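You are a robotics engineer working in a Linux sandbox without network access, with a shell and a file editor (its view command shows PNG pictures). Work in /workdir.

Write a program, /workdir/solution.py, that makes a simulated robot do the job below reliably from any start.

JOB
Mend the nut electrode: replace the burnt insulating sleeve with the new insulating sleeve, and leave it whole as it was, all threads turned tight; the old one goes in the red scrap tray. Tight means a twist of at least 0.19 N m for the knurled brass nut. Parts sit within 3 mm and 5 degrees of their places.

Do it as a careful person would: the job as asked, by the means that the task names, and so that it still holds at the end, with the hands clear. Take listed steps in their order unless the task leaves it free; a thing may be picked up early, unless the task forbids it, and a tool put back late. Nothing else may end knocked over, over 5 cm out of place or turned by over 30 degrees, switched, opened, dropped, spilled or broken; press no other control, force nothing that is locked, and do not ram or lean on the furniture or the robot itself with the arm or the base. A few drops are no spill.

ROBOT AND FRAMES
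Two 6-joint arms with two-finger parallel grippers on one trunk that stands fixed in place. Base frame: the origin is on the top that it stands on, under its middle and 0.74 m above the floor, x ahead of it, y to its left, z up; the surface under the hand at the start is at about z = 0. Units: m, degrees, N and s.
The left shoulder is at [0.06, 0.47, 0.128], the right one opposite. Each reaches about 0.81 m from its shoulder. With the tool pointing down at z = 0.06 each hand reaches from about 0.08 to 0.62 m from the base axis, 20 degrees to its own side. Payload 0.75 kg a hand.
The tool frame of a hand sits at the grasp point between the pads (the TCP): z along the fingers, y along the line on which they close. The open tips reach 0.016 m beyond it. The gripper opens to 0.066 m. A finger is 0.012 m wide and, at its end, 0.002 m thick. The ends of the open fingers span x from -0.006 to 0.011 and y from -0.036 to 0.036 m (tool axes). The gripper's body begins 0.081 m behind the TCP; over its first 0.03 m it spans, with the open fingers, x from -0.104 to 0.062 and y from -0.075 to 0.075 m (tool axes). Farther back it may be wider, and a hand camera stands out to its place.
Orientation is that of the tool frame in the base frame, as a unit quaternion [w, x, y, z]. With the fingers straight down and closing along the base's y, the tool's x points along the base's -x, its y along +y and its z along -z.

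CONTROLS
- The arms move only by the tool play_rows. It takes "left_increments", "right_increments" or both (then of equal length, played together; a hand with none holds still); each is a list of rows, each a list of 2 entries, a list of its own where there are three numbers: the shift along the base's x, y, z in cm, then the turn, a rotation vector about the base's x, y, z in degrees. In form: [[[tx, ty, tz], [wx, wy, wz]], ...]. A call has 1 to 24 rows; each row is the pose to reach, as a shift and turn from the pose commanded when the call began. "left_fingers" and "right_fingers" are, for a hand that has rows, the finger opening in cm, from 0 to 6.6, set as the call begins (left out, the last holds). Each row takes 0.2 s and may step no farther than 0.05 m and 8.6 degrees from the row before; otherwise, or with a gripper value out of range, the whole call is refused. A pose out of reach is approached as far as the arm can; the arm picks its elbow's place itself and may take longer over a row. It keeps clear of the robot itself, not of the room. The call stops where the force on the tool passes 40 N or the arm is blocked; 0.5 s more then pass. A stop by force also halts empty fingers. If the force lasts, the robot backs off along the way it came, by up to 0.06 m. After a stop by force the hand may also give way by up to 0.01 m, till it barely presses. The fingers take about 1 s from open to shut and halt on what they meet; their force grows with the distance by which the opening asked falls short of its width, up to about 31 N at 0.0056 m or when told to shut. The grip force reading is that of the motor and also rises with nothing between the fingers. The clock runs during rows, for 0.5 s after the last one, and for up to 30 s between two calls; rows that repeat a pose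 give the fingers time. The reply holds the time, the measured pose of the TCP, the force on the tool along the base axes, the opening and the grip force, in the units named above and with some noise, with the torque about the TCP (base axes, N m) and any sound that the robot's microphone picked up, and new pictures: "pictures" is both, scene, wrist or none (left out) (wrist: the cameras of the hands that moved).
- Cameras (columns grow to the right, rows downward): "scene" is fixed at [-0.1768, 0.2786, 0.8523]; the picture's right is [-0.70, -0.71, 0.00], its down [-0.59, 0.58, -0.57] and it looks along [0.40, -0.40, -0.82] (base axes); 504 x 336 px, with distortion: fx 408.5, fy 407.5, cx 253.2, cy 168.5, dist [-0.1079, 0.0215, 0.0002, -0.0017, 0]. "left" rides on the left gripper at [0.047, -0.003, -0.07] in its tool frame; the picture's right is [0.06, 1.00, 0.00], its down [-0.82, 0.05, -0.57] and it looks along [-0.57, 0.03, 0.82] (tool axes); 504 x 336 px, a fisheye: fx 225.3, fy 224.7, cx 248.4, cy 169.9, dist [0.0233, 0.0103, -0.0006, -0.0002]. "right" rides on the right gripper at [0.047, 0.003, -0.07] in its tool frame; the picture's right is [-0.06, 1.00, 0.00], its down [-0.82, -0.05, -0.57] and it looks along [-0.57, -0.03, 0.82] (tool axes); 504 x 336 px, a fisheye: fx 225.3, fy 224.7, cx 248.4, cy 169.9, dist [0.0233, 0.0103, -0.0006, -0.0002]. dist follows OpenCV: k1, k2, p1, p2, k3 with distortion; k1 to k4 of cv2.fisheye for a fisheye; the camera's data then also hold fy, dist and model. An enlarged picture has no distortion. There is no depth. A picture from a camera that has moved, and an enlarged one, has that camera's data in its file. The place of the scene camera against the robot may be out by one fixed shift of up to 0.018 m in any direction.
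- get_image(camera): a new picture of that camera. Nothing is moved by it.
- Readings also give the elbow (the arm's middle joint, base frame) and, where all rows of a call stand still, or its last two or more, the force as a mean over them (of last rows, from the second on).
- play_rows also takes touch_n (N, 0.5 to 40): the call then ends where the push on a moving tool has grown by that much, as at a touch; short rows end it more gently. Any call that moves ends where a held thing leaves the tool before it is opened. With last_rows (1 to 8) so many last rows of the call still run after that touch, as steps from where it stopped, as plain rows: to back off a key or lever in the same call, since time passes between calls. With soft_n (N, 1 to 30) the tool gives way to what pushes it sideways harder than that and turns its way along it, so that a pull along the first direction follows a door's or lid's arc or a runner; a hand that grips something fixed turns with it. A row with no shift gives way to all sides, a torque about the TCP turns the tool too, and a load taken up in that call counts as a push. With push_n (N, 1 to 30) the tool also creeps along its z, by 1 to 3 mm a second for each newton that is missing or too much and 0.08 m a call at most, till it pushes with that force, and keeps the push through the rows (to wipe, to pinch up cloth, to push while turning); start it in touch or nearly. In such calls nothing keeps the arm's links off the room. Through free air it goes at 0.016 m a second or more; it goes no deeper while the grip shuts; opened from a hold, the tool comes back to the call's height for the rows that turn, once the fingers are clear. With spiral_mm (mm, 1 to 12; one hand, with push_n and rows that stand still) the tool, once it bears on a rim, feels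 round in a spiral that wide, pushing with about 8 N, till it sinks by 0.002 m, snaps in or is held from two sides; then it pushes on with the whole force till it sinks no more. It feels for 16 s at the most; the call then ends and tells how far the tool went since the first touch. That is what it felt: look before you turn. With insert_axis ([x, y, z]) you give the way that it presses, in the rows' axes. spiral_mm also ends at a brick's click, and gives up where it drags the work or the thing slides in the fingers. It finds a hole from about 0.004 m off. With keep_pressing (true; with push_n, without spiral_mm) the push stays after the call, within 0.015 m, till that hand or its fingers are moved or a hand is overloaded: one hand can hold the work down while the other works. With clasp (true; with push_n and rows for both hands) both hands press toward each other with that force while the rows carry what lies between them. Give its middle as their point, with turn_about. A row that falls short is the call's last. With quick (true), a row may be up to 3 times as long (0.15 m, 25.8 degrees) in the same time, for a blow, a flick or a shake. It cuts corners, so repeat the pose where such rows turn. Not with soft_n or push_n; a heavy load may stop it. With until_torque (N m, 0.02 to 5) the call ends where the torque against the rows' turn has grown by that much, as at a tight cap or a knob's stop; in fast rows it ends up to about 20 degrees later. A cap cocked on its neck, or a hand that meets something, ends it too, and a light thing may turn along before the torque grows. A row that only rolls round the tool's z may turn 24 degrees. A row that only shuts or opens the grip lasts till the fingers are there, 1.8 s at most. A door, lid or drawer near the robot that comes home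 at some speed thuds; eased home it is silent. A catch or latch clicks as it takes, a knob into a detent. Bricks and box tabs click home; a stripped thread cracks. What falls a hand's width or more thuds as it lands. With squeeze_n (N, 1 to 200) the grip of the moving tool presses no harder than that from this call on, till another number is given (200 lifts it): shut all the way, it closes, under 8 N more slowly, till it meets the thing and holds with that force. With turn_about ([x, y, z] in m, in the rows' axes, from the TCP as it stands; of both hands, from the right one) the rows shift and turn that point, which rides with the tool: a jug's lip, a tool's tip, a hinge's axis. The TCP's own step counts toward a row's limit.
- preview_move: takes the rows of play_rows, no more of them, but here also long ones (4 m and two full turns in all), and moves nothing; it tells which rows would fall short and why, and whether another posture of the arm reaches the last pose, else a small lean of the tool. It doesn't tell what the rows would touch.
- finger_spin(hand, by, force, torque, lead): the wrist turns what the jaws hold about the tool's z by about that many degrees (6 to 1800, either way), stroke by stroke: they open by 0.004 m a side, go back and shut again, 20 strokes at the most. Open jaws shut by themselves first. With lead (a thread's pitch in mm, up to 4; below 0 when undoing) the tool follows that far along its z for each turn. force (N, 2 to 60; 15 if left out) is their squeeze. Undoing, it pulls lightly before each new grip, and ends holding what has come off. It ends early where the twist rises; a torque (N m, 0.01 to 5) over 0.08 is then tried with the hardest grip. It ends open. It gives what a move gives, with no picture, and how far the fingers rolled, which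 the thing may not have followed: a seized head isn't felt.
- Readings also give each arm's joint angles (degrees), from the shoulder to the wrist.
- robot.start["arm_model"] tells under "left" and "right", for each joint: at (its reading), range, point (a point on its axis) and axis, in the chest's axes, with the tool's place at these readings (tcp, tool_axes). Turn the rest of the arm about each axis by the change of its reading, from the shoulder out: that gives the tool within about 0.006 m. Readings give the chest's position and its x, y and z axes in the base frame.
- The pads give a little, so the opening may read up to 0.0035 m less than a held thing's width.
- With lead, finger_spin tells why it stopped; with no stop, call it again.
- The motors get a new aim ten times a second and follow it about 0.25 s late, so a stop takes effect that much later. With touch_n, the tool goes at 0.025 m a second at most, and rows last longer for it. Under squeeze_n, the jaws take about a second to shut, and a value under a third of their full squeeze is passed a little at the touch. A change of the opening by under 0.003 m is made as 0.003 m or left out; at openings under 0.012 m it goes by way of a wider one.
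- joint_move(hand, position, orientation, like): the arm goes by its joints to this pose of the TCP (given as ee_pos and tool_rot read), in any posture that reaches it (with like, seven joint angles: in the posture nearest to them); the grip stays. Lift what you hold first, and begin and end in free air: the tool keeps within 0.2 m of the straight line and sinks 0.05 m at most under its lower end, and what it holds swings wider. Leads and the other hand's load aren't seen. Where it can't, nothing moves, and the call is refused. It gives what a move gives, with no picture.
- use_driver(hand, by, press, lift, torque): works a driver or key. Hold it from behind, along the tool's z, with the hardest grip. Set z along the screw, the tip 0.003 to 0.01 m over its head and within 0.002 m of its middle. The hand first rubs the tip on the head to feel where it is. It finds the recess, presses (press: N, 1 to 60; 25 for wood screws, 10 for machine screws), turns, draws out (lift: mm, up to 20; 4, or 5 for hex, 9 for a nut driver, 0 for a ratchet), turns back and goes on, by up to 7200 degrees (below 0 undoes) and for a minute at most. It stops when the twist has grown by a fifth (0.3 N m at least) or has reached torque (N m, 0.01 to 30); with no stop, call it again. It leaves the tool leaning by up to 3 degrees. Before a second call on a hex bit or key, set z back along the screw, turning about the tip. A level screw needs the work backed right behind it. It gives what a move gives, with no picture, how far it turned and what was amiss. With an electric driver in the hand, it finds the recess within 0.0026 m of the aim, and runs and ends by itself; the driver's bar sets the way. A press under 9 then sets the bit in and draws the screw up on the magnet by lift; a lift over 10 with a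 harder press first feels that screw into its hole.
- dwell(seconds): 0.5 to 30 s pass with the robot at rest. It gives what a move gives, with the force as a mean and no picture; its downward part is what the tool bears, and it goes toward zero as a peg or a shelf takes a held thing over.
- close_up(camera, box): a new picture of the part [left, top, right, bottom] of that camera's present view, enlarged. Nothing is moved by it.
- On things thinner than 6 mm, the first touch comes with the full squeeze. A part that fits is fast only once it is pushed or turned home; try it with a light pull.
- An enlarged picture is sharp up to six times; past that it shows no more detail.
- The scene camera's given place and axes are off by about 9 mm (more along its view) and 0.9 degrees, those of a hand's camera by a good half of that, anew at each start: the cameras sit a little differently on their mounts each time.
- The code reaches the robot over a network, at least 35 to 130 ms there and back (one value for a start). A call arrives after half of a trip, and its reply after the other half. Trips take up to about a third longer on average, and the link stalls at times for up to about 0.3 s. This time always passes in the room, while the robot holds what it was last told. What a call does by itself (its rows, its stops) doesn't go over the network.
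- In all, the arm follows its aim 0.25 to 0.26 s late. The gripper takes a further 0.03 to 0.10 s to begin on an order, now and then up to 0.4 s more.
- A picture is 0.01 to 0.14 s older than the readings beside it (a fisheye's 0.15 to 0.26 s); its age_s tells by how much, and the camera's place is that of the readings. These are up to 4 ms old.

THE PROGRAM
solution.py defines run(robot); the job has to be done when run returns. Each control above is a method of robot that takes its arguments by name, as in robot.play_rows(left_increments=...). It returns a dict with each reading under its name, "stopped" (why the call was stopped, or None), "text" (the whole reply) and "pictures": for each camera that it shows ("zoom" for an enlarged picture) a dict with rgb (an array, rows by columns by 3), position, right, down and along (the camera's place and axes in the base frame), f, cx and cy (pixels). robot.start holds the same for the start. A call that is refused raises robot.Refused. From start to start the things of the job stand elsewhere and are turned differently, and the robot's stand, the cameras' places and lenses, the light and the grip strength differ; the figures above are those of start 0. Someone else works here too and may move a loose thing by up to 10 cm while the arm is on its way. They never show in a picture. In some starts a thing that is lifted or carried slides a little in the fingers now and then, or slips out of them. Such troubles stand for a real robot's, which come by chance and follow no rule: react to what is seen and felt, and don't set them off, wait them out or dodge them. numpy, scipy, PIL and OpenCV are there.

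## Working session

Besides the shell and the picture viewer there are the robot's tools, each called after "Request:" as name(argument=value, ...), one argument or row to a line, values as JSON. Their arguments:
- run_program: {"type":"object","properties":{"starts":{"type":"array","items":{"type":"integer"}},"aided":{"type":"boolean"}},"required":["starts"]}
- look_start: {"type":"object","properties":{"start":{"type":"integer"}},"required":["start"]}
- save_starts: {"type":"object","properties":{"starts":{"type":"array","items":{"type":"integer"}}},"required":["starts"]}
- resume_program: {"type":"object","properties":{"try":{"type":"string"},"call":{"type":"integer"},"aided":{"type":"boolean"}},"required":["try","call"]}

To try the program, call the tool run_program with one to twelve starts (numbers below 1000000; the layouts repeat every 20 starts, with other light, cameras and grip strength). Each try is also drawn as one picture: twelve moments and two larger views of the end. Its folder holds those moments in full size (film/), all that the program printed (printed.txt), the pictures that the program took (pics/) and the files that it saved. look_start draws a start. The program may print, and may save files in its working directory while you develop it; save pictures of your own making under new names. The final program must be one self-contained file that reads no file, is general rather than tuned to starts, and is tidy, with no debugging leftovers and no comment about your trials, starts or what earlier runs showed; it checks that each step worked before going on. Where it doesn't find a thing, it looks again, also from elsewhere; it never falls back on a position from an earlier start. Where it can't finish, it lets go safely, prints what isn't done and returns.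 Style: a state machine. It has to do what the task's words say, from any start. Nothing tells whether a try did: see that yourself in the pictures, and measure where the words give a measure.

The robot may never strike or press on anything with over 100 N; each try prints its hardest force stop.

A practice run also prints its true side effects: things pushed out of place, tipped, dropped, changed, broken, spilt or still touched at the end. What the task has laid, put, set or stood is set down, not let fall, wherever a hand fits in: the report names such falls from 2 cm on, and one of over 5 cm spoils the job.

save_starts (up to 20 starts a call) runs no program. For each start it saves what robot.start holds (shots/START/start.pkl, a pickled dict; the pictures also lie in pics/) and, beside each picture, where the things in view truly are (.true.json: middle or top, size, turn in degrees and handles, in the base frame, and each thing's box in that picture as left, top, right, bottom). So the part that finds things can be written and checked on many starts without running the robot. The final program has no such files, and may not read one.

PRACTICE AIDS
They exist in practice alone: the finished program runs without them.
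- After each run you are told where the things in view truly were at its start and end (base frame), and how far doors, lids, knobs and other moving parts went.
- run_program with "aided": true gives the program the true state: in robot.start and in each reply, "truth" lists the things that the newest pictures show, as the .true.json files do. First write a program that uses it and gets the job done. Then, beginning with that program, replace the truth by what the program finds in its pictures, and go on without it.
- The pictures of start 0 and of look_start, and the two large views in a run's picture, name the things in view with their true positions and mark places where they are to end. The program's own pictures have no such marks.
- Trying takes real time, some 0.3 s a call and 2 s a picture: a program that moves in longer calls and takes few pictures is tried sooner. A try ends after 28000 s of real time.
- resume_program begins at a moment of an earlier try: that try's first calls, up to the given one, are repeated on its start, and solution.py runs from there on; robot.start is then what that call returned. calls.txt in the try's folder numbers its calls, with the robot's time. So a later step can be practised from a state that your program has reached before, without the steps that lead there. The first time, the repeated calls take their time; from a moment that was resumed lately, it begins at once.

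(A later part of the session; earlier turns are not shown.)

```bash
cd /workdir && cat src/20_vision.py src/25_scan.py
```

```text
# ---------------------------------------------------------------- pictures and model fitting

class View:
    """A picture with its lens model and the camera's pose as the robot reads it."""

    def __init__(self, picture):
        self.rgb = np.asarray(picture["rgb"])
        self.size = np.array(self.rgb.shape[1::-1])
        self.f = np.array([picture["f"], picture.get("fy", picture["f"])], float)
        self.centre = np.array([picture["cx"], picture["cy"]], float)
        self.model = picture.get("model")
        self.dist = np.array(picture.get("dist", ()), float)
        u, _, v = np.linalg.svd(np.array([picture[k] for k in ("right", "down", "along")]).T)
        self.pose = frame(picture["position"], u @ v)
        smooth = cv2.GaussianBlur(self.rgb.astype(np.float32), (0, 0), 0.7)
        red, green, blue = np.log(smooth + 25).transpose(2, 0, 1)
        self.tones = np.dstack([(red + green + blue) / 3, red - blue, 2 * green - red - blue])
        self.fields = {}

    def field(self, coarseness):
        """The picture's edges, each as a vector at twice the angle of its normal."""
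        if coarseness not in self.fields:
            tones = cv2.GaussianBlur(self.tones, (0, 0), 0.7 * coarseness)
            across, down = (cv2.Sobel(tones, cv2.CV_32F, *d, scale=coarseness / 8) for d in ((1, 0), (0, 1)))
            xx, xy, yy = (across ** 2).sum(2), (across * down).sum(2), (down ** 2).sum(2)
            self.fields[coarseness] = np.dstack([xx - yy, 2 * xy]) / (xx + yy + 0.02 ** 2)[..., None]
        return self.fields[coarseness]

    def project(self, points):
        points = np.atleast_2d(points)
        if self.model == "fisheye":
            radius = np.hypot(points[:, 0], points[:, 1]) + 1e-12
            angle = np.arctan2(radius, points[:, 2])
            bent = angle * np.polyval(np.r_[self.dist[::-1], 1], angle ** 2)
            flat = points[:, :2] * (bent / radius)[:, None]
        else:
            flat = points[:, :2] / np.maximum(points[:, 2:], 1e-4)
            if self.model == "radial":
                square = (flat ** 2).sum(1, keepdims=True)
                flat = flat * (1 + self.dist[0] * square + self.dist[1] * square ** 2)
        return flat * self.f + self.centre

    def rays(self, pixels):
        flat = (np.atleast_2d(pixels) - self.centre) / self.f
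        bent = np.linalg.norm(flat, axis=1, keepdims=True) + 1e-12
        factors = {"fisheye": self.dist, "radial": self.dist[:2]}.get(self.model, np.zeros(1))
        plain = bent
        for _ in range(8):
            plain = bent / np.polyval(np.r_[factors[::-1], 1], plain ** 2)
        angle = plain if self.model == "fisheye" else np.arctan(plain)
        return np.c_[flat / bent * np.sin(angle), np.cos(angle)]

    def inside(self, pixels, margin=0):
        return ((pixels >= margin) & (pixels <= self.size - 1 - margin)).all(-1)

    def sample(self, image, pixels):
        pixels = pixels.astype(np.float32)
        return cv2.remap(image, pixels[..., 0], pixels[..., 1], cv2.INTER_LINEAR,
                         borderMode=cv2.BORDER_REPLICATE)


def hidden_by(solids, points):
    """Which points (camera frame) lie behind any of the (shapes, pose) solids."""
    hidden = np.zeros(len(points), bool)
    for shapes, pose in solids:
        back = inverse(pose)
        local = carry(back, points)
        for shape in shapes:
            hidden |= shape.hides(back[:3, 3], local)
    return hidden


def visible_edges(view, shapes, pose, others, gap=5):
    """The model's visible edge points in the camera frame, with their pixels and normals."""
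    spacing = max(gap * np.linalg.norm(pose[:3, 3]) / view.f[0], 0.5 * MM)
    eye = inverse(pose)[:3, 3]
    points, tangents, outward = (np.vstack(p) for p in zip(*(s.outline(eye, spacing) for s in shapes)))
    probes = carry(pose, points + outward * 0.1 * MM)
    points, tangents = carry(pose, points), tangents @ pose[:3, :3].T
    pixels = view.project(points)
    seen = view.inside(pixels, 4) & (points[:, 2] > 0.01)
    seen[seen] = ~hidden_by([(shapes, pose)] + list(others), probes[seen])
    along = unit(view.project(points + tangents * 0.01 * MM) - pixels)
    return points[seen], pixels[seen], along[seen, ::-1] * [1, -1]


def slopes_across(view, pixels, normals, reach):
    """Steps along the points' normals, the picture's slope at each, and where that slope peaks."""
    steps = np.arange(-reach - 0.5, reach + 0.6, 0.5)
    lines = pixels[:, None] + steps[None, :, None] * normals[:, None]
    side = (normals[:, ::-1] * [1, -1])[:, None]
    tones = sum(view.sample(view.tones, lines + k * side) for k in (-1.5, 0, 1.5)) / 3
    slope = np.linalg.norm(tones[:, 2:] - tones[:, :-2], axis=2)
    peak = (slope[:, 1:-1] >= slope[:, :-2]) & (slope[:, 1:-1] > slope[:, 2:])
    return steps[1:-1], slope, np.pad(peak, ((0, 0), (1, 1)))


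def edge_offsets(view, pixels, normals, reach):
    """For each point, the offset along its normal of the likeliest edge, and that edge's strength."""
    steps, slope, peak = slopes_across(view, pixels, normals, reach + 1)
    rows = np.arange(len(pixels))
    best = np.maximum((peak * np.sqrt(slope) * np.exp(-(steps / reach) ** 2)).argmax(1), 1)
    before, middle, after = (slope[rows, best + k] for k in (-1, 0, 1))
    shift = 0.25 * (after - before) / (2 * middle - before - after + 1e-9)
    return steps[best] + np.clip(shift, -0.25, 0.25), middle * peak[rows, best]


def edge_share(view, pixels, normals, slack):
    """The share of the points that lie on an edge which stands out from the grain beside it."""
    steps, slope, peak = slopes_across(view, pixels, normals, 9.5)
    found = (slope * peak)[:, np.abs(steps) <= slack].max(1) > 2 * np.median(slope, axis=1)
    return found.sum() / max(len(found), 60)


def shown_through(view, solid, others):
    """The share of the other solids' edges behind this one that show all the same."""
    pixels, normals = [], []
    for k, other in enumerate(others):
        points, seen, across = visible_edges(view, *other, others[:k] + others[k + 1:])
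        behind = hidden_by([solid], points)
        pixels.append(seen[behind])
        normals.append(across[behind])
    pixels, normals = np.vstack(pixels), np.vstack(normals)
    return edge_share(view, pixels, normals, 2.5) if len(pixels) else 0.0


def spread(shift, tilt, axes=np.eye(3)):
    """The information matrix of a pose known to these shifts and turns along the given axes."""
    scaled = np.kron(np.eye(2), axes) / np.r_[np.ones(3) * shift, np.ones(3) * tilt]
    return scaled @ scaled.T


def pixel_jacobian(view, points, normals, origin):
    here = view.project(points)
    rate = np.stack([((view.project(points + 1e-6 * e) - here) * normals).sum(1) / 1e-6
                     for e in np.eye(3)], axis=1)
    return np.c_[rate, np.cross(points - origin, rate)]


class Fit:
    """A fitted pose, the share of the model's edges that were found, and what they tell of it."""

    def __init__(self, pose, support=0.0, information=np.zeros((6, 6))):
        self.pose, self.support, self.information = pose, support, information


def best_of(fits):
    return max(fits, key=lambda fit: fit.support)


def aligned(view, shapes, pose, others, search):
    """The model shifted across the line of sight to where its edges lie best on the picture's."""
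    points, pixels, normals = visible_edges(view, shapes, pose, others)
    if len(points) < 15:
        return Fit(pose)
    reach = search * view.f[0] / np.linalg.norm(pose[:3, 3])
    stride = max(1.0, round(reach / 7) / 2)
    steps = np.arange(-(reach // stride), reach // stride + 1) * stride
    shifts = np.dstack(np.meshgrid(steps, steps)).reshape(-1, 2)
    places = pixels[:, None] + shifts[None]
    doubled = np.c_[normals[:, 0] ** 2 - normals[:, 1] ** 2, 2 * normals[:, 0] * normals[:, 1]]
    scores = (np.einsum("ijk,ik->ij", view.sample(view.field(stride), places), doubled)
              * view.inside(places)).mean(0)
    middle = points.mean(0)
    ray = view.rays(view.project(middle) + shifts[scores.argmax()])[0]
    return Fit(shifted(pose, ray * np.linalg.norm(middle) - middle), scores.max())


def fit_model(view, shapes, guess, trust, others=(), search=0.0, start=None, riders=(), knurl=0.0):
    """Fit a model's edges to a picture. Poses are in the camera frame, and trust is the information
    matrix of the guess. The others may hide the model, and so may the riders, which sit on it."""

    def hiders(pose):
        return list(others) + [(rider, pose @ at) for rider, at in riders]

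    pose = guess if start is None else start
    scale = view.f[0] / np.linalg.norm(pose[:3, 3])
    if search * scale > 3:
        pose = aligned(view, shapes, pose, hiders(pose), search).pose
    slack = max(1.2, knurl * scale)
    for reach in np.maximum([10, 7, 5, 4, 3, 2.5, 2, 2], 1.67 * slack):
        points, pixels, normals = visible_edges(view, shapes, pose, hiders(pose))
        if len(points) < 15:
            return Fit(guess)
        offsets, strength = edge_offsets(view, pixels, normals, reach)
        jacobian = pixel_jacobian(view, points, normals, pose[:3, 3])
        clear = strength ** 2 / (strength ** 2 + 0.04 ** 2) / (0.5 * reach) ** 2
        pull = trust @ step_between(pose, guess)
        step = np.zeros(6)
        for _ in range(4):
            weights = clear / (1 + ((offsets - jacobian @ step) / (0.35 * reach)) ** 2) ** 2
            information = jacobian.T * weights @ jacobian
            step = np.linalg.solve(information + trust, jacobian.T * weights @ offsets + pull)
        pose = nudged(pose, step)
    pixels = pixels + normals * (jacobian @ step)[:, None]
    return Fit(pose, edge_share(view, pixels, normals, slack), information)



# ---------------------------------------------------------------- colours

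COLOURS = {
    "table": lambda light, warm, green: (np.hypot(warm, green) < 0.045) & (light > -1.1),
    "blue": lambda light, warm, green: (warm < -0.4) & (light > -1.4),
    "grey": lambda light, warm, green: (warm > -0.42) & (warm < -0.16) & (light > -0.8),
    "white": lambda light, warm, green: (warm > -0.3) & (warm < -0.06) & (light > 0),
    "black": lambda light, warm, green: (np.abs(warm) < 0.4) & (light < -0.6),
    "brass": lambda light, warm, green: (warm > 0.35) & (green > 0.45 * warm),
    "orange": lambda light, warm, green: (warm > 0.35) & (green > 0.05 * warm) & (green < 0.45 * warm),
    "copper": lambda light, warm, green: (warm > 0.35) & (green < 0.05 * warm) & (green > -0.5 * warm),
    "red": lambda light, warm, green: (warm > 0.5) & (green < -0.5 * warm),
}


def log_level(value):
    """The logarithm of a pixel value, with the camera's flattening of highlights undone."""
    return np.log(value + 6) + 1.2e-5 * np.maximum(value - 170, 0) ** 2


def square(size):
    return np.ones((size, size), np.uint8)


def patches(mask, smallest):
    """The connected patches of a mask that have at least so many pixels."""
    _, labels, stats, _ = cv2.connectedComponentsWithStats(mask)
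    return [labels == label for label in np.flatnonzero(stats[1:, cv2.CC_STAT_AREA] >= smallest) + 1]


class Blob:
    """A patch of one colour: its pixels' rays from the camera, and how much bare ground borders it."""

    def __init__(self, eye, rays, pixel_angle, bordered):
        self.eye, self.rays, self.pixel_angle, self.bordered = eye, rays, pixel_angle, bordered

    def points(self, height):
        return self.eye + self.rays * (height - self.eye[2]) / self.rays[:, 2:]

    def area(self, height):
        return ((self.points(height) - self.eye) ** 2).sum() * self.pixel_angle ** 2

    def rectangle(self, height):
        """The middle of the smallest rectangle round it, its sides, and the heading of the longer."""
        middle, sides, angle = cv2.minAreaRect(self.points(height)[:, :2].astype(np.float32))
        return np.r_[middle, 0], np.sort(sides), (angle + 90 * (sides[1] > sides[0])) * DEG

    def middle(self, height):
        return self.rectangle(height)[0]


class Scan:
    """A whole picture from a hand camera, with its colours taken relative to the table's.
    If the table's tint is not known yet, it is taken from the table just before the robot."""

    def __init__(self, view, camera, tint=None):
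        self.view, self.camera = view, camera
        pixels = np.dstack(np.meshgrid(*map(np.arange, view.size)))
        self.rays = (view.rays(pixels.reshape(-1, 2)) @ camera[:3, :3].T).reshape(view.rgb.shape)
        self.downward = self.rays[..., 2] < -0.4
        smooth = cv2.GaussianBlur(view.rgb.astype(np.float32), (0, 0), 0.8)
        red, green, blue = log_level(smooth).transpose(2, 0, 1)
        tints, light = np.dstack([red - blue, green - blue]), (red + green + blue) / 3
        lit = self.downward & (light > log_level(60)) & (red < log_level(250))
        if tint is None:
            ahead = camera[0, 3] - camera[2, 3] * self.rays[..., 0] / np.minimum(self.rays[..., 2], -0.4)
            tint = np.median(tints[lit & (self.rays[..., 2] < -0.85) & (ahead > 0.02) & (ahead < 0.22)], 0)
        self.tint = tint
        plain = lit & (np.linalg.norm(tints - tint, axis=2) < 0.04)
        ceiling = np.where(blue < log_level(230), log_level(255), np.inf)
        warm, green = (channel - np.minimum(blue + t, ceiling) for channel, t in zip((red, green), tint))
        shades = light - np.median(light[plain] if plain.any() else light), warm, 2 * green - warm
        self.masks = {colour: cv2.morphologyEx((rule(*shades) & self.downward).astype(np.uint8),
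                                               cv2.MORPH_OPEN, square(3))
                      for colour, rule in COLOURS.items()}
        self.masks["table"] = sum(patches(self.masks["table"], 1500), np.zeros(view.rgb.shape[:2], np.uint8))

    def blobs(self, colour):
        ground = (self.masks["table"] | self.masks["blue"] | self.masks["red"]) > 0
        for patch in patches(cv2.morphologyEx(self.masks[colour], cv2.MORPH_CLOSE, square(5)), 20):
            near, far = (cv2.dilate(patch.astype(np.uint8), square(size)) for size in (9, 17))
            bordered = ground[far > near].sum() / max((far > near).sum(), 1)
            yield Blob(self.camera[:3, 3], self.rays[patch], 1 / self.view.f[0], bordered)

    def shows(self, colour, points):
        """Which of these places have that colour."""
        pixels = self.view.project(carry(inverse(self.camera), points))
        column, row = np.clip(pixels.round(), 0, self.view.size - 1).astype(int).T
        return (self.masks[colour][row, column] > 0) & self.view.inside(pixels)
```

```bash
cd /workdir && cat src/30_chain.py src/40_arm.py src/50_bench.py
```

```text
# ---------------------------------------------------------------- kinematics

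def read_pose(reading, side):
    w, x, y, z = reading[side + "_tool_rot"]
    return frame(reading[side + "_ee_pos"], Rotation.from_quat([x, y, z, w]).as_matrix())


class Chain:
    """The six moving joints of one arm, in radians."""

    def __init__(self, start, side):
        model = start["arm_model"][side]
        self.moving = [i for i, (low, high) in enumerate(model["range"]) if high > low]
        chest = frame(start["chest position"], np.array(start["chest axes"]).T)
        self.zero = np.array(model["at"])[self.moving] * DEG
        self.limits = np.array(model["range"])[self.moving] * DEG
        self.points = carry(chest, np.array(model["point"])[self.moving])
        self.axes = unit(np.array(model["axis"])[self.moving]) @ chest[:3, :3].T
        u, _, v = np.linalg.svd(np.array(model["tool_axes"]).T)
        self.tool = chest @ frame(model["tcp"], u @ v)
        self.shoulder = self.points[1]

    @property
    def handed(self):
        """1 if the last joint counts anticlockwise, seen from behind the tool; else -1."""
        return -np.sign(self.axes[5] @ self.tool[:3, 2])

    def forward(self, joints):
        """The tool's pose and its Jacobian."""
        rotations = Rotation.from_rotvec(self.axes * (joints - self.zero)[:, None]).as_matrix()
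        pose, points, axes = np.eye(4), [], []
        for rotation, point, axis in zip(rotations, self.points, self.axes):
            points.append(carry(pose, point))
            axes.append(pose[:3, :3] @ axis)
            pose = pose @ frame(point - rotation @ point, rotation)
        pose = pose @ self.tool
        return pose, np.c_[np.cross(axes, pose[:3, 3] - np.array(points)), axes].T

    def pose(self, joints):
        return self.forward(joints)[0]

    def solve(self, pose, joints):
        """The joints near the given ones that put the tool there, or None."""
        for _ in range(60):
            here, jacobian = self.forward(joints)
            error = step_between(here, pose)
            if np.abs(error).max() < 1e-6:
                return joints
            step = np.linalg.solve(jacobian.T @ jacobian + 1e-6 * np.eye(6), jacobian.T @ error)
            joints = joints + step / max(1.0, np.abs(step).max() / 0.4)
            joints[2] = max(joints[2], self.limits[2, 0])
        return None

    def best_joints(self, pose, joints):
        """The joints that agree best with a rounded pose reading and rounded joint readings."""
        weights = np.r_[[1 / (0.02 * MM)] * 3, [1 / (0.04 * DEG)] * 9]
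        best = joints
        for _ in range(2):
            here, jacobian = self.forward(best)
            best = best + np.linalg.lstsq(np.vstack([jacobian, np.eye(6)]) * weights[:, None],
                                          np.r_[step_between(here, pose), joints - best] * weights)[0]
        return best


# ---------------------------------------------------------------- arms

SIDES = ("left", "right")


class Trouble(Exception):
    """A step did not work."""


class Missing(Trouble):
    def __init__(self, thing):
        super().__init__(f"the {thing.name} isn't where it should be")
        self.thing = thing


def pointing_down(place, yaw):
    """The tool pose with the fingers down and the hand camera looking along this heading."""
    return frame(place, turn(UP * yaw) @ np.diag([-1.0, 1.0, -1.0]))


def heading(tool):
    return bearing(-tool[:3, 0])


class Calibration:
    """A Kalman filter for each arm's joint offsets and camera mount and the electrode's place."""

    def __init__(self):
        arm = np.r_[np.array([1, 0.7, 0.7, 3, 3, 3]) * DEG, np.array([4, 4, 7]) * MM, [0.45 * DEG] * 3]
        self.state = np.zeros(27)
        self.covariance = np.diag(np.r_[arm, arm, 0.03, 0.03, 20 * DEG] ** 2)

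    @property
    def electrode(self):
        return frame(np.r_[self.state[24:26], 0], turn(UP * self.state[26]))

    def suppose(self, electrode):
        """Take this for the electrode's pose, unless that has been measured already."""
        if self.covariance[26, 26] > (10 * DEG) ** 2:
            self.state[24:] = *electrode[:2, 3], bearing(electrode[:3, 0])

    def loosen(self, slot):
        """Allow for the change of an arm's offsets with posture and load."""
        self.covariance[slot:slot + 6, slot:slot + 6] += np.eye(6) * (0.02 * DEG) ** 2

    def linearise(self, predict):
        """The pose that predict() gives, and its Jacobian by the state."""
        pose, state, columns = predict(), self.state, []
        for nudge in np.eye(len(state)) * 1e-6:
            self.state = state + nudge
            columns.append(step_between(pose, predict()) / 1e-6)
        self.state = state
        return pose, np.array(columns).T

    def update(self, predict, fit):
        floor = np.linalg.inv(spread(0.1 * MM, 0.04 * DEG))
        noise = np.linalg.inv(fit.information / 9 + spread(0.1, 1)) + floor
        before = self.state
        for _ in range(3):
            pose, jacobian = self.linearise(predict)
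            gain = self.covariance @ jacobian.T @ np.linalg.inv(
                jacobian @ self.covariance @ jacobian.T + noise)
            self.state = before + gain @ (step_between(pose, fit.pose) + jacobian @ (self.state - before))
        self.covariance = self.covariance - gain @ jacobian @ self.covariance


class Arm:
    """One arm, moved in true coordinates, with its joints' friction allowed for."""

    def __init__(self, robot, side, calibration):
        self.robot, self.side, self.calibration = robot, side, calibration
        self.slot = 12 * SIDES.index(side)
        self.chain = Chain(robot.start, side)
        self.lens = View(robot.start["pictures"][side])
        self.given_mount = inverse(read_pose(robot.start, side)) @ self.lens.pose
        self.joints = self.chain.zero
        self.take(robot.start)
        self.aim, self.adrift = self.joints, True
        self.way = np.zeros(6)
        self.extra = np.zeros(6)

    def take(self, reply):
        near = np.array(reply[self.side + "_joint angles"])[self.chain.moving] * DEG
        self.joints = self.chain.best_joints(read_pose(reply, self.side), near)
        self.opening = reply[self.side + "_gripper_width"]
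        self.push = reply[self.side + "_wrist_force"][2]
        self.twist = reply[self.side + "_torque"][2]

    @property
    def offsets(self):
        return self.calibration.state[self.slot:self.slot + 6]

    @property
    def mount(self):
        error = self.calibration.state[self.slot + 6:self.slot + 12]
        return self.given_mount @ frame(error[:3], turn(error[3:]))

    @property
    def tool(self):
        return self.chain.pose(self.joints + self.offsets)

    @property
    def camera(self):
        return self.tool @ self.mount

    @property
    def rolled(self):
        return self.aim[5] * self.chain.handed

    def reach(self, places):
        return flat_distance(places, self.chain.shoulder)

    def outward(self, place):
        """The heading from the shoulder to a place, which leaves the wrist unturned there."""
        return bearing(place - self.chain.shoulder)

    def joints_for(self, pose):
        """The joint readings that truly put the tool there, or None if it is out of reach."""
        seed = self.chain.zero.copy()
        turned = self.outward(pose[:3, 3]) - self.outward(self.chain.tool[:3, 3])
        seed[0] += turned * self.chain.axes[0, 2]
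        here, jacobian = self.chain.forward(seed)
        seed[5] += step_between(here, pose)[3:] @ jacobian[3:, 5]
        joints = self.chain.solve(pose, seed)
        if joints is None:
            return None
        joints = (joints - self.offsets + np.pi) % (2 * np.pi) - np.pi
        low, high = self.chain.limits.T + np.array([[3, 3, 12, 3, 0, 3], [-3] * 6]) * DEG
        bent_wrist = joints[4] > 25 * DEG
        return joints if bent_wrist and (joints > low).all() and (joints < high).all() else None

    def play(self, aims, fingers=None, **options):
        """Command these joint aims, one to a row."""
        for first in range(0, len(aims), 24):
            part = aims[first:first + 24]
            origin = self.chain.pose(self.aim)
            steps = [step_between(origin, self.chain.pose(aim)) for aim in part]
            options[self.side + "_increments"] = [[(s[:3] * 100).tolist(), (s[3:] / DEG).tolist()]
                                                  for s in steps]
            if fingers is not None:
                options[self.side + "_fingers"] = fingers * 100
            reply = self.robot.play_rows(**options)
            self.take(reply)
            self.aim = part[-1]
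            if reply["stopped"] or "out of reach" in reply["text"]:
                self.aim, self.adrift = self.joints, True
                raise Trouble(f"the {self.side} hand was stopped: {reply['stopped'] or 'out of reach'}")

    def anchor(self):
        """Make the commanded pose a known one. In free air only."""
        pose = self.chain.pose(self.joints)
        x, y, z, w = Rotation.from_matrix(pose[:3, :3]).as_quat()
        self.aim, self.adrift = self.joints, False
        self.take(self.robot.joint_move(hand=self.side, position=pose[:3, 3].tolist(),
                                        orientation=[w, x, y, z]))

    def lag(self, joints, way):
        """How far each joint's aim has to lie beyond its place when it turns this way (+1 or -1)."""
        reach = np.linalg.norm((self.chain.pose(joints)[:3, 3] - self.chain.shoulder)[:2])
        sag = np.array([0, 0.33 - 3.0 * reach, -0.5, 0, 0, 0])
        friction = np.array([0.25, 0.18 + reach, 0.48, 0.08, 0.12, 0.3])
        return (sag + friction * way) * DEG

    def learn(self, share=1.0):
        """Note how far the joints rest from where the lag puts them. In free air only."""
        extra = np.clip(self.aim - self.joints - self.lag(self.joints, self.way), -1.5 * DEG, 1.5 * DEG)
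        self.extra = self.extra + share * (extra - self.extra)

    def follow(self, path, **options):
        """Go through these joint readings, one to a row."""
        held, aims = self.joints, []
        for joints in path:
            step = np.where(np.abs(joints - held) > 0.03 * DEG, joints - held, 0)
            way = np.where(step != 0, np.sign(step), self.way)
            self.extra = self.extra * np.where(way != self.way, [0.4, 0.4, 1, 0.4, 1, 0.4], 1)
            self.way, held = way, held + step
            aims.append(held + self.lag(held, way) + self.extra)
        self.play(aims + aims[-1:], **options)

    def sweep(self, joints, **options):
        """Turn all joints evenly to these readings, through free air."""
        start = self.joints
        poses = [self.chain.pose(q) for q in np.linspace(start, joints, 9)]
        steps = np.array([step_between(a, b) for a, b in zip(poses, poses[1:])])
        count = int(1 + 8 * np.linalg.norm(steps.reshape(-1, 2, 3) / [[0.025], [5.5 * DEG]], axis=2).max())
        shares = np.arange(1, count + 1) / count
        shares = shares - 0.3 * np.sin(2 * np.pi * shares) / (2 * np.pi)
        self.follow(start + np.outer(shares, joints - start), **options)
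        self.learn()

    def move(self, goal, **options):
        joints = self.joints_for(goal)
        if joints is None:
            raise Trouble(f"the {self.side} hand can't reach {goal[:3, 3].round(3)}")
        self.sweep(joints, **options)

    def step(self, goal, point, rise):
        """Rise or sink a little, and steer a point of the tool onto the upright line through its goal.
        The joints stick and jump, so small errors are left alone. Returns which joints moved."""
        tool, jacobian = self.chain.forward(self.joints + self.offsets)
        here, before = carry(tool, point), self.joints
        jacobian[:3] += np.cross(jacobian[3:].T, here - tool[:3, 3]).T
        axes = np.kron(np.eye(2), turn(-UP * self.outward(here)))
        error = axes @ np.r_[carry(goal, point) - here, step_between(tool, goal)[3:]]
        error *= np.abs(error) > np.r_[0.5 * MM, 0.5 * MM, 0, 0.8 * DEG, 0.8 * DEG, 2.5 * DEG]
        error = np.r_[0.8 * error[:2], rise, 0.6 * error[3:]]
        used = np.ones(6, bool)
        if not error[[1, 3]].any():
            used[[0, 3]], self.way[[0, 3]], self.extra[[0, 3]] = False, 0, 0
        weights = 1 / np.r_[0.2 * MM, 0.2 * MM, 0.5 * MM, 0.5 * DEG, 0.5 * DEG, 1.5 * DEG]
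        worth_reversing = np.array([0.12, 0.3, 0.1, 0.05, 0, 1]) * DEG
        for _ in range(3):
            change = np.linalg.lstsq(axes @ jacobian * used * weights[:, None], error * weights)[0]
            used &= (change * self.way > 0) | (np.abs(change) > worth_reversing)
        self.follow([self.joints + change * used])
        return (self.joints - before) * self.way > 0.05 * DEG

    def glide(self, goal, point, stride=4 * MM, force=5.0):
        """Go up or down to a tool pose in short steered steps. False if something is in the way."""
        target = carry(goal, point)
        sense = np.sign(target[2] - carry(self.tool, point)[2])
        pushes, short = [-2.0 * sense], 0.0
        for _ in range(60):
            height = carry(self.tool, point)[2]
            left = (target[2] - height) * sense
            if left < 0.8 * MM:
                return True
            wanted = min(left, stride) + short
            moved = self.step(goal, point, wanted * sense)
            made = (carry(self.tool, point)[2] - height) * sense
            resisted = (np.median(pushes[-3:]) - self.push) * sense
            if resisted > force and made < 0.7 * wanted or wanted - made > 8 * MM:
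                return False
            if resisted < 0.5 * force:
                self.learn(np.where(moved, 0.4, 1.0))
                pushes.append(self.push)
                short = 0.0
            else:
                short = np.clip(wanted - made, 0.0, 3 * MM)
        return False

    def settle(self, goal, point, within=0.7 * MM):
        """Steer a point of the tool to its goal nearby, in free air."""
        for _ in range(5):
            miss = carry(goal, point) - carry(self.tool, point)
            rise = miss[2] * (abs(miss[2]) > 2 * MM)
            if np.linalg.norm(miss[:2]) < within and not rise:
                return
            self.learn(np.where(self.step(goal, point, rise), 0.4, 1.0))

    def wiggle(self, radius):
        """Swing the wrist round in a spiral, so that what it presses on a rim finds the hole."""
        shares = np.arange(1, 21) / 20
        swings = np.zeros((20, 6))
        swings[:, 3:5] = [radius * share * level(6 * np.pi * share)[:2] for share in shares]
        self.play(list(self.aim + swings) + [self.aim] * 2)

    def roll(self, angle, **options):
        """Turn the last joint alone, anticlockwise from above, so that the tool keeps its axis."""
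        count = int(1 + abs(angle) / (21 * DEG))
        steps = np.arange(1, count + 1)[:, None] / count * np.r_[np.zeros(5), angle * self.chain.handed]
        self.way[5] = np.sign(steps[-1, 5])
        self.play(list(self.aim + steps) + [self.aim + steps[-1]], **options)

    def grip(self, opening, **options):
        self.play([self.aim] * 2, opening, **options)


# ---------------------------------------------------------------- what is where

CELL = 5 * MM
TABLE_CORNER = np.array([-0.1, -0.6])
TABLE_CELLS = np.dstack(np.mgrid[:160, :240, :1][..., 0]) * CELL + np.r_[TABLE_CORNER, 0]
TRUNK = [(0, 0, 0.055, 0.06), (0, 0, 0.03, 1.0)]


class Bench:
    """What is known of the things on the table, and of the room between them."""

    def __init__(self):
        self.calibration = Calibration()
        self.old = Thing("burnt sleeve", "black", OLD_SLEEVE, 90, seat=50, pinch=30, width=17)
        self.new = Thing("new sleeve", "orange", NEW_SLEEVE, 90, seat=50, pinch=30, width=17)
        self.pin = Thing("guide pin", "black", PIN, 180, seat=68, pinch=40, width=8.5)
        self.head = Thing("copper head", "copper", HEAD, 180, seat=70, pinch=21, width=26)
        self.nut = Thing("brass nut", "brass", NUT, 180, seat=60, pinch=10, width=43, knurl=0.4)
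        self.ring = Thing("spatter ring", "white", RING, 90, seat=80, pinch=9, width=50.5)
        self.holder = Thing("pin holder", "grey", HOLDER)
        self.tray = Thing("scrap tray", "red", TRAY)
        self.mended = [self.new, self.pin, self.head, self.nut, self.ring]
        self.stack = [self.old] + self.mended[1:]
        self.things = [self.tray, self.holder, self.old] + self.mended
        self.bare = np.zeros(TABLE_CELLS.shape[:2], bool)
        self.room = np.zeros(self.bare.shape)

    # ---- the things

    def axis(self, height=0.0):
        return self.calibration.electrode[:3, 3] + UP * height

    def top(self):
        return max([BODY_TOP] + [part.seat + part.height for part in self.stack])

    def rest(self, part):
        """Where a part's foot comes to rest when it is put on the electrode."""
        return self.axis(part.seat + THREAD_LENGTH * (part is self.nut))

    def goes_on_top(self, part):
        return part in self.mended[len(self.stack):][:1] or (part is self.old and not self.stack)

    def loose_on_top(self):
        """The part that lies on the electrode without being seated, if any."""
        return next((thing for thing, pose in self.placed()
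                     if thing not in self.stack and flat_distance(pose[:3, 3], self.axis()) < 0.02), None)

    def put_on(self, part):
        part.pose = None
        self.stack.append(part)

    def forget(self, thing):
        thing.pose = None
        if thing in self.stack:
            self.stack.remove(thing)

    def pose_of(self, thing):
        return frame(self.axis(thing.seat)) if thing in self.stack else thing.pose

    def placed(self, but=None):
        """The things whose places are known, each with its pose."""
        poses = [(thing, self.pose_of(thing)) for thing in self.things if thing is not but]
        return [(thing, pose) for thing, pose in poses if pose is not None]

    def floor(self, place):
        """The height of what is under a place: the base plate, the tray's floor or the table."""
        for pose, size in ((self.calibration.electrode, PLATE), (self.tray.pose, TRAY_INSIDE)):
            if pose is not None and (np.abs(carry(inverse(pose), place)) < size)[:2].all():
                return size[2]
        return 0.0

    def scrapped(self):
        pose = self.old.pose
        return pose is not None and self.floor(carry(pose, self.old.middle)) == TRAY_INSIDE[2]

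    # ---- the room between them

    def posts(self, but=None):
        """Upright cylinders (x, y, radius, top) that hold all known obstacles."""
        posts = TRUNK + [(*self.axis()[:2], 0.02, BODY_TOP)]
        for y in (-0.028, 0.028):
            posts.append((*carry(self.calibration.electrode, (0, y, 0))[:2], 0.055, 0.015))
        for thing, pose in self.placed(but):
            points, middle = carry(pose, thing.outline()), carry(pose, thing.middle)
            posts.append((*middle[:2], flat_distance(points, middle).max(), points[:, 2].max()))
        return np.array(posts)

    def note_table(self, scan):
        self.bare |= scan.shows("table", TABLE_CELLS.reshape(-1, 3)).reshape(self.bare.shape)
        self.chart()

    def chart(self):
        """Find each cell's distance from the large areas that are neither bare nor known."""
        unknown = ~self.bare
        for x, y, radius, _ in self.posts():
            unknown &= flat_distance(TABLE_CELLS, (x, y, 0)) > radius
        disc = cv2.getStructuringElement(cv2.MORPH_ELLIPSE, (13, 13))
        unknown = cv2.morphologyEx(unknown.astype(np.uint8), cv2.MORPH_OPEN, disc)
        outside, inside = (cv2.distanceTransform(m, cv2.DIST_L2, 5) for m in (1 - unknown, unknown))
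        self.room = np.clip(outside - inside, -30, 60) * CELL

    def room_at(self, points):
        cells = np.clip((points[..., :2] - TABLE_CORNER) / CELL + 0.5, 0, np.array(self.room.shape) - 1)
        return self.room[tuple(cells.astype(int).T)]

    def gaps(self, points, posts):
        """The points' least distance from each post, from the table, and from the unknown areas.
        What stands on those is taken to lean back like the leaflet."""
        beside = flat_distance(points[:, None, :2], posts[:, :2]) - posts[:, 2]
        above = points[:, 2:] - posts[:, 3]
        outside = np.hypot(np.maximum(beside, 0), np.maximum(above, 0))
        apart = outside + np.minimum(np.maximum(beside, above), 0)
        unknown = 0.9 * (self.room_at(points) + 0.5 * points[:, 2])
        return np.r_[apart.min(0), points[:, 2].min(), unknown.min()]

    def free_spot(self, arm, extra):
        """A bare spot in easy reach, near the electrode, with room for the hand and some extra."""
        cells = TABLE_CELLS[cv2.erode(self.bare.astype(np.uint8), square(13)) > 0]
        if not len(cells):
            raise Trouble("no bare table is known")
        posts = self.posts()
        beside = flat_distance(cells[:, None, :2], posts[:, :2]) - posts[:, 2]
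        wanted = np.interp(posts[:, 3], [0.015, 0.04, 0.065, 0.09], [0.045, 0.065, 0.07, 0.11])
        reach = arm.reach(cells)
        lacks = np.c_[extra + wanted - beside, extra + 0.09 - self.room_at(cells), 0.04 - cells[:, 0],
                      0.25 - reach, reach - 0.49]
        return cells[np.argmin(flat_distance(cells, self.axis()) + 10 * np.maximum(lacks, 0).sum(1))]
```

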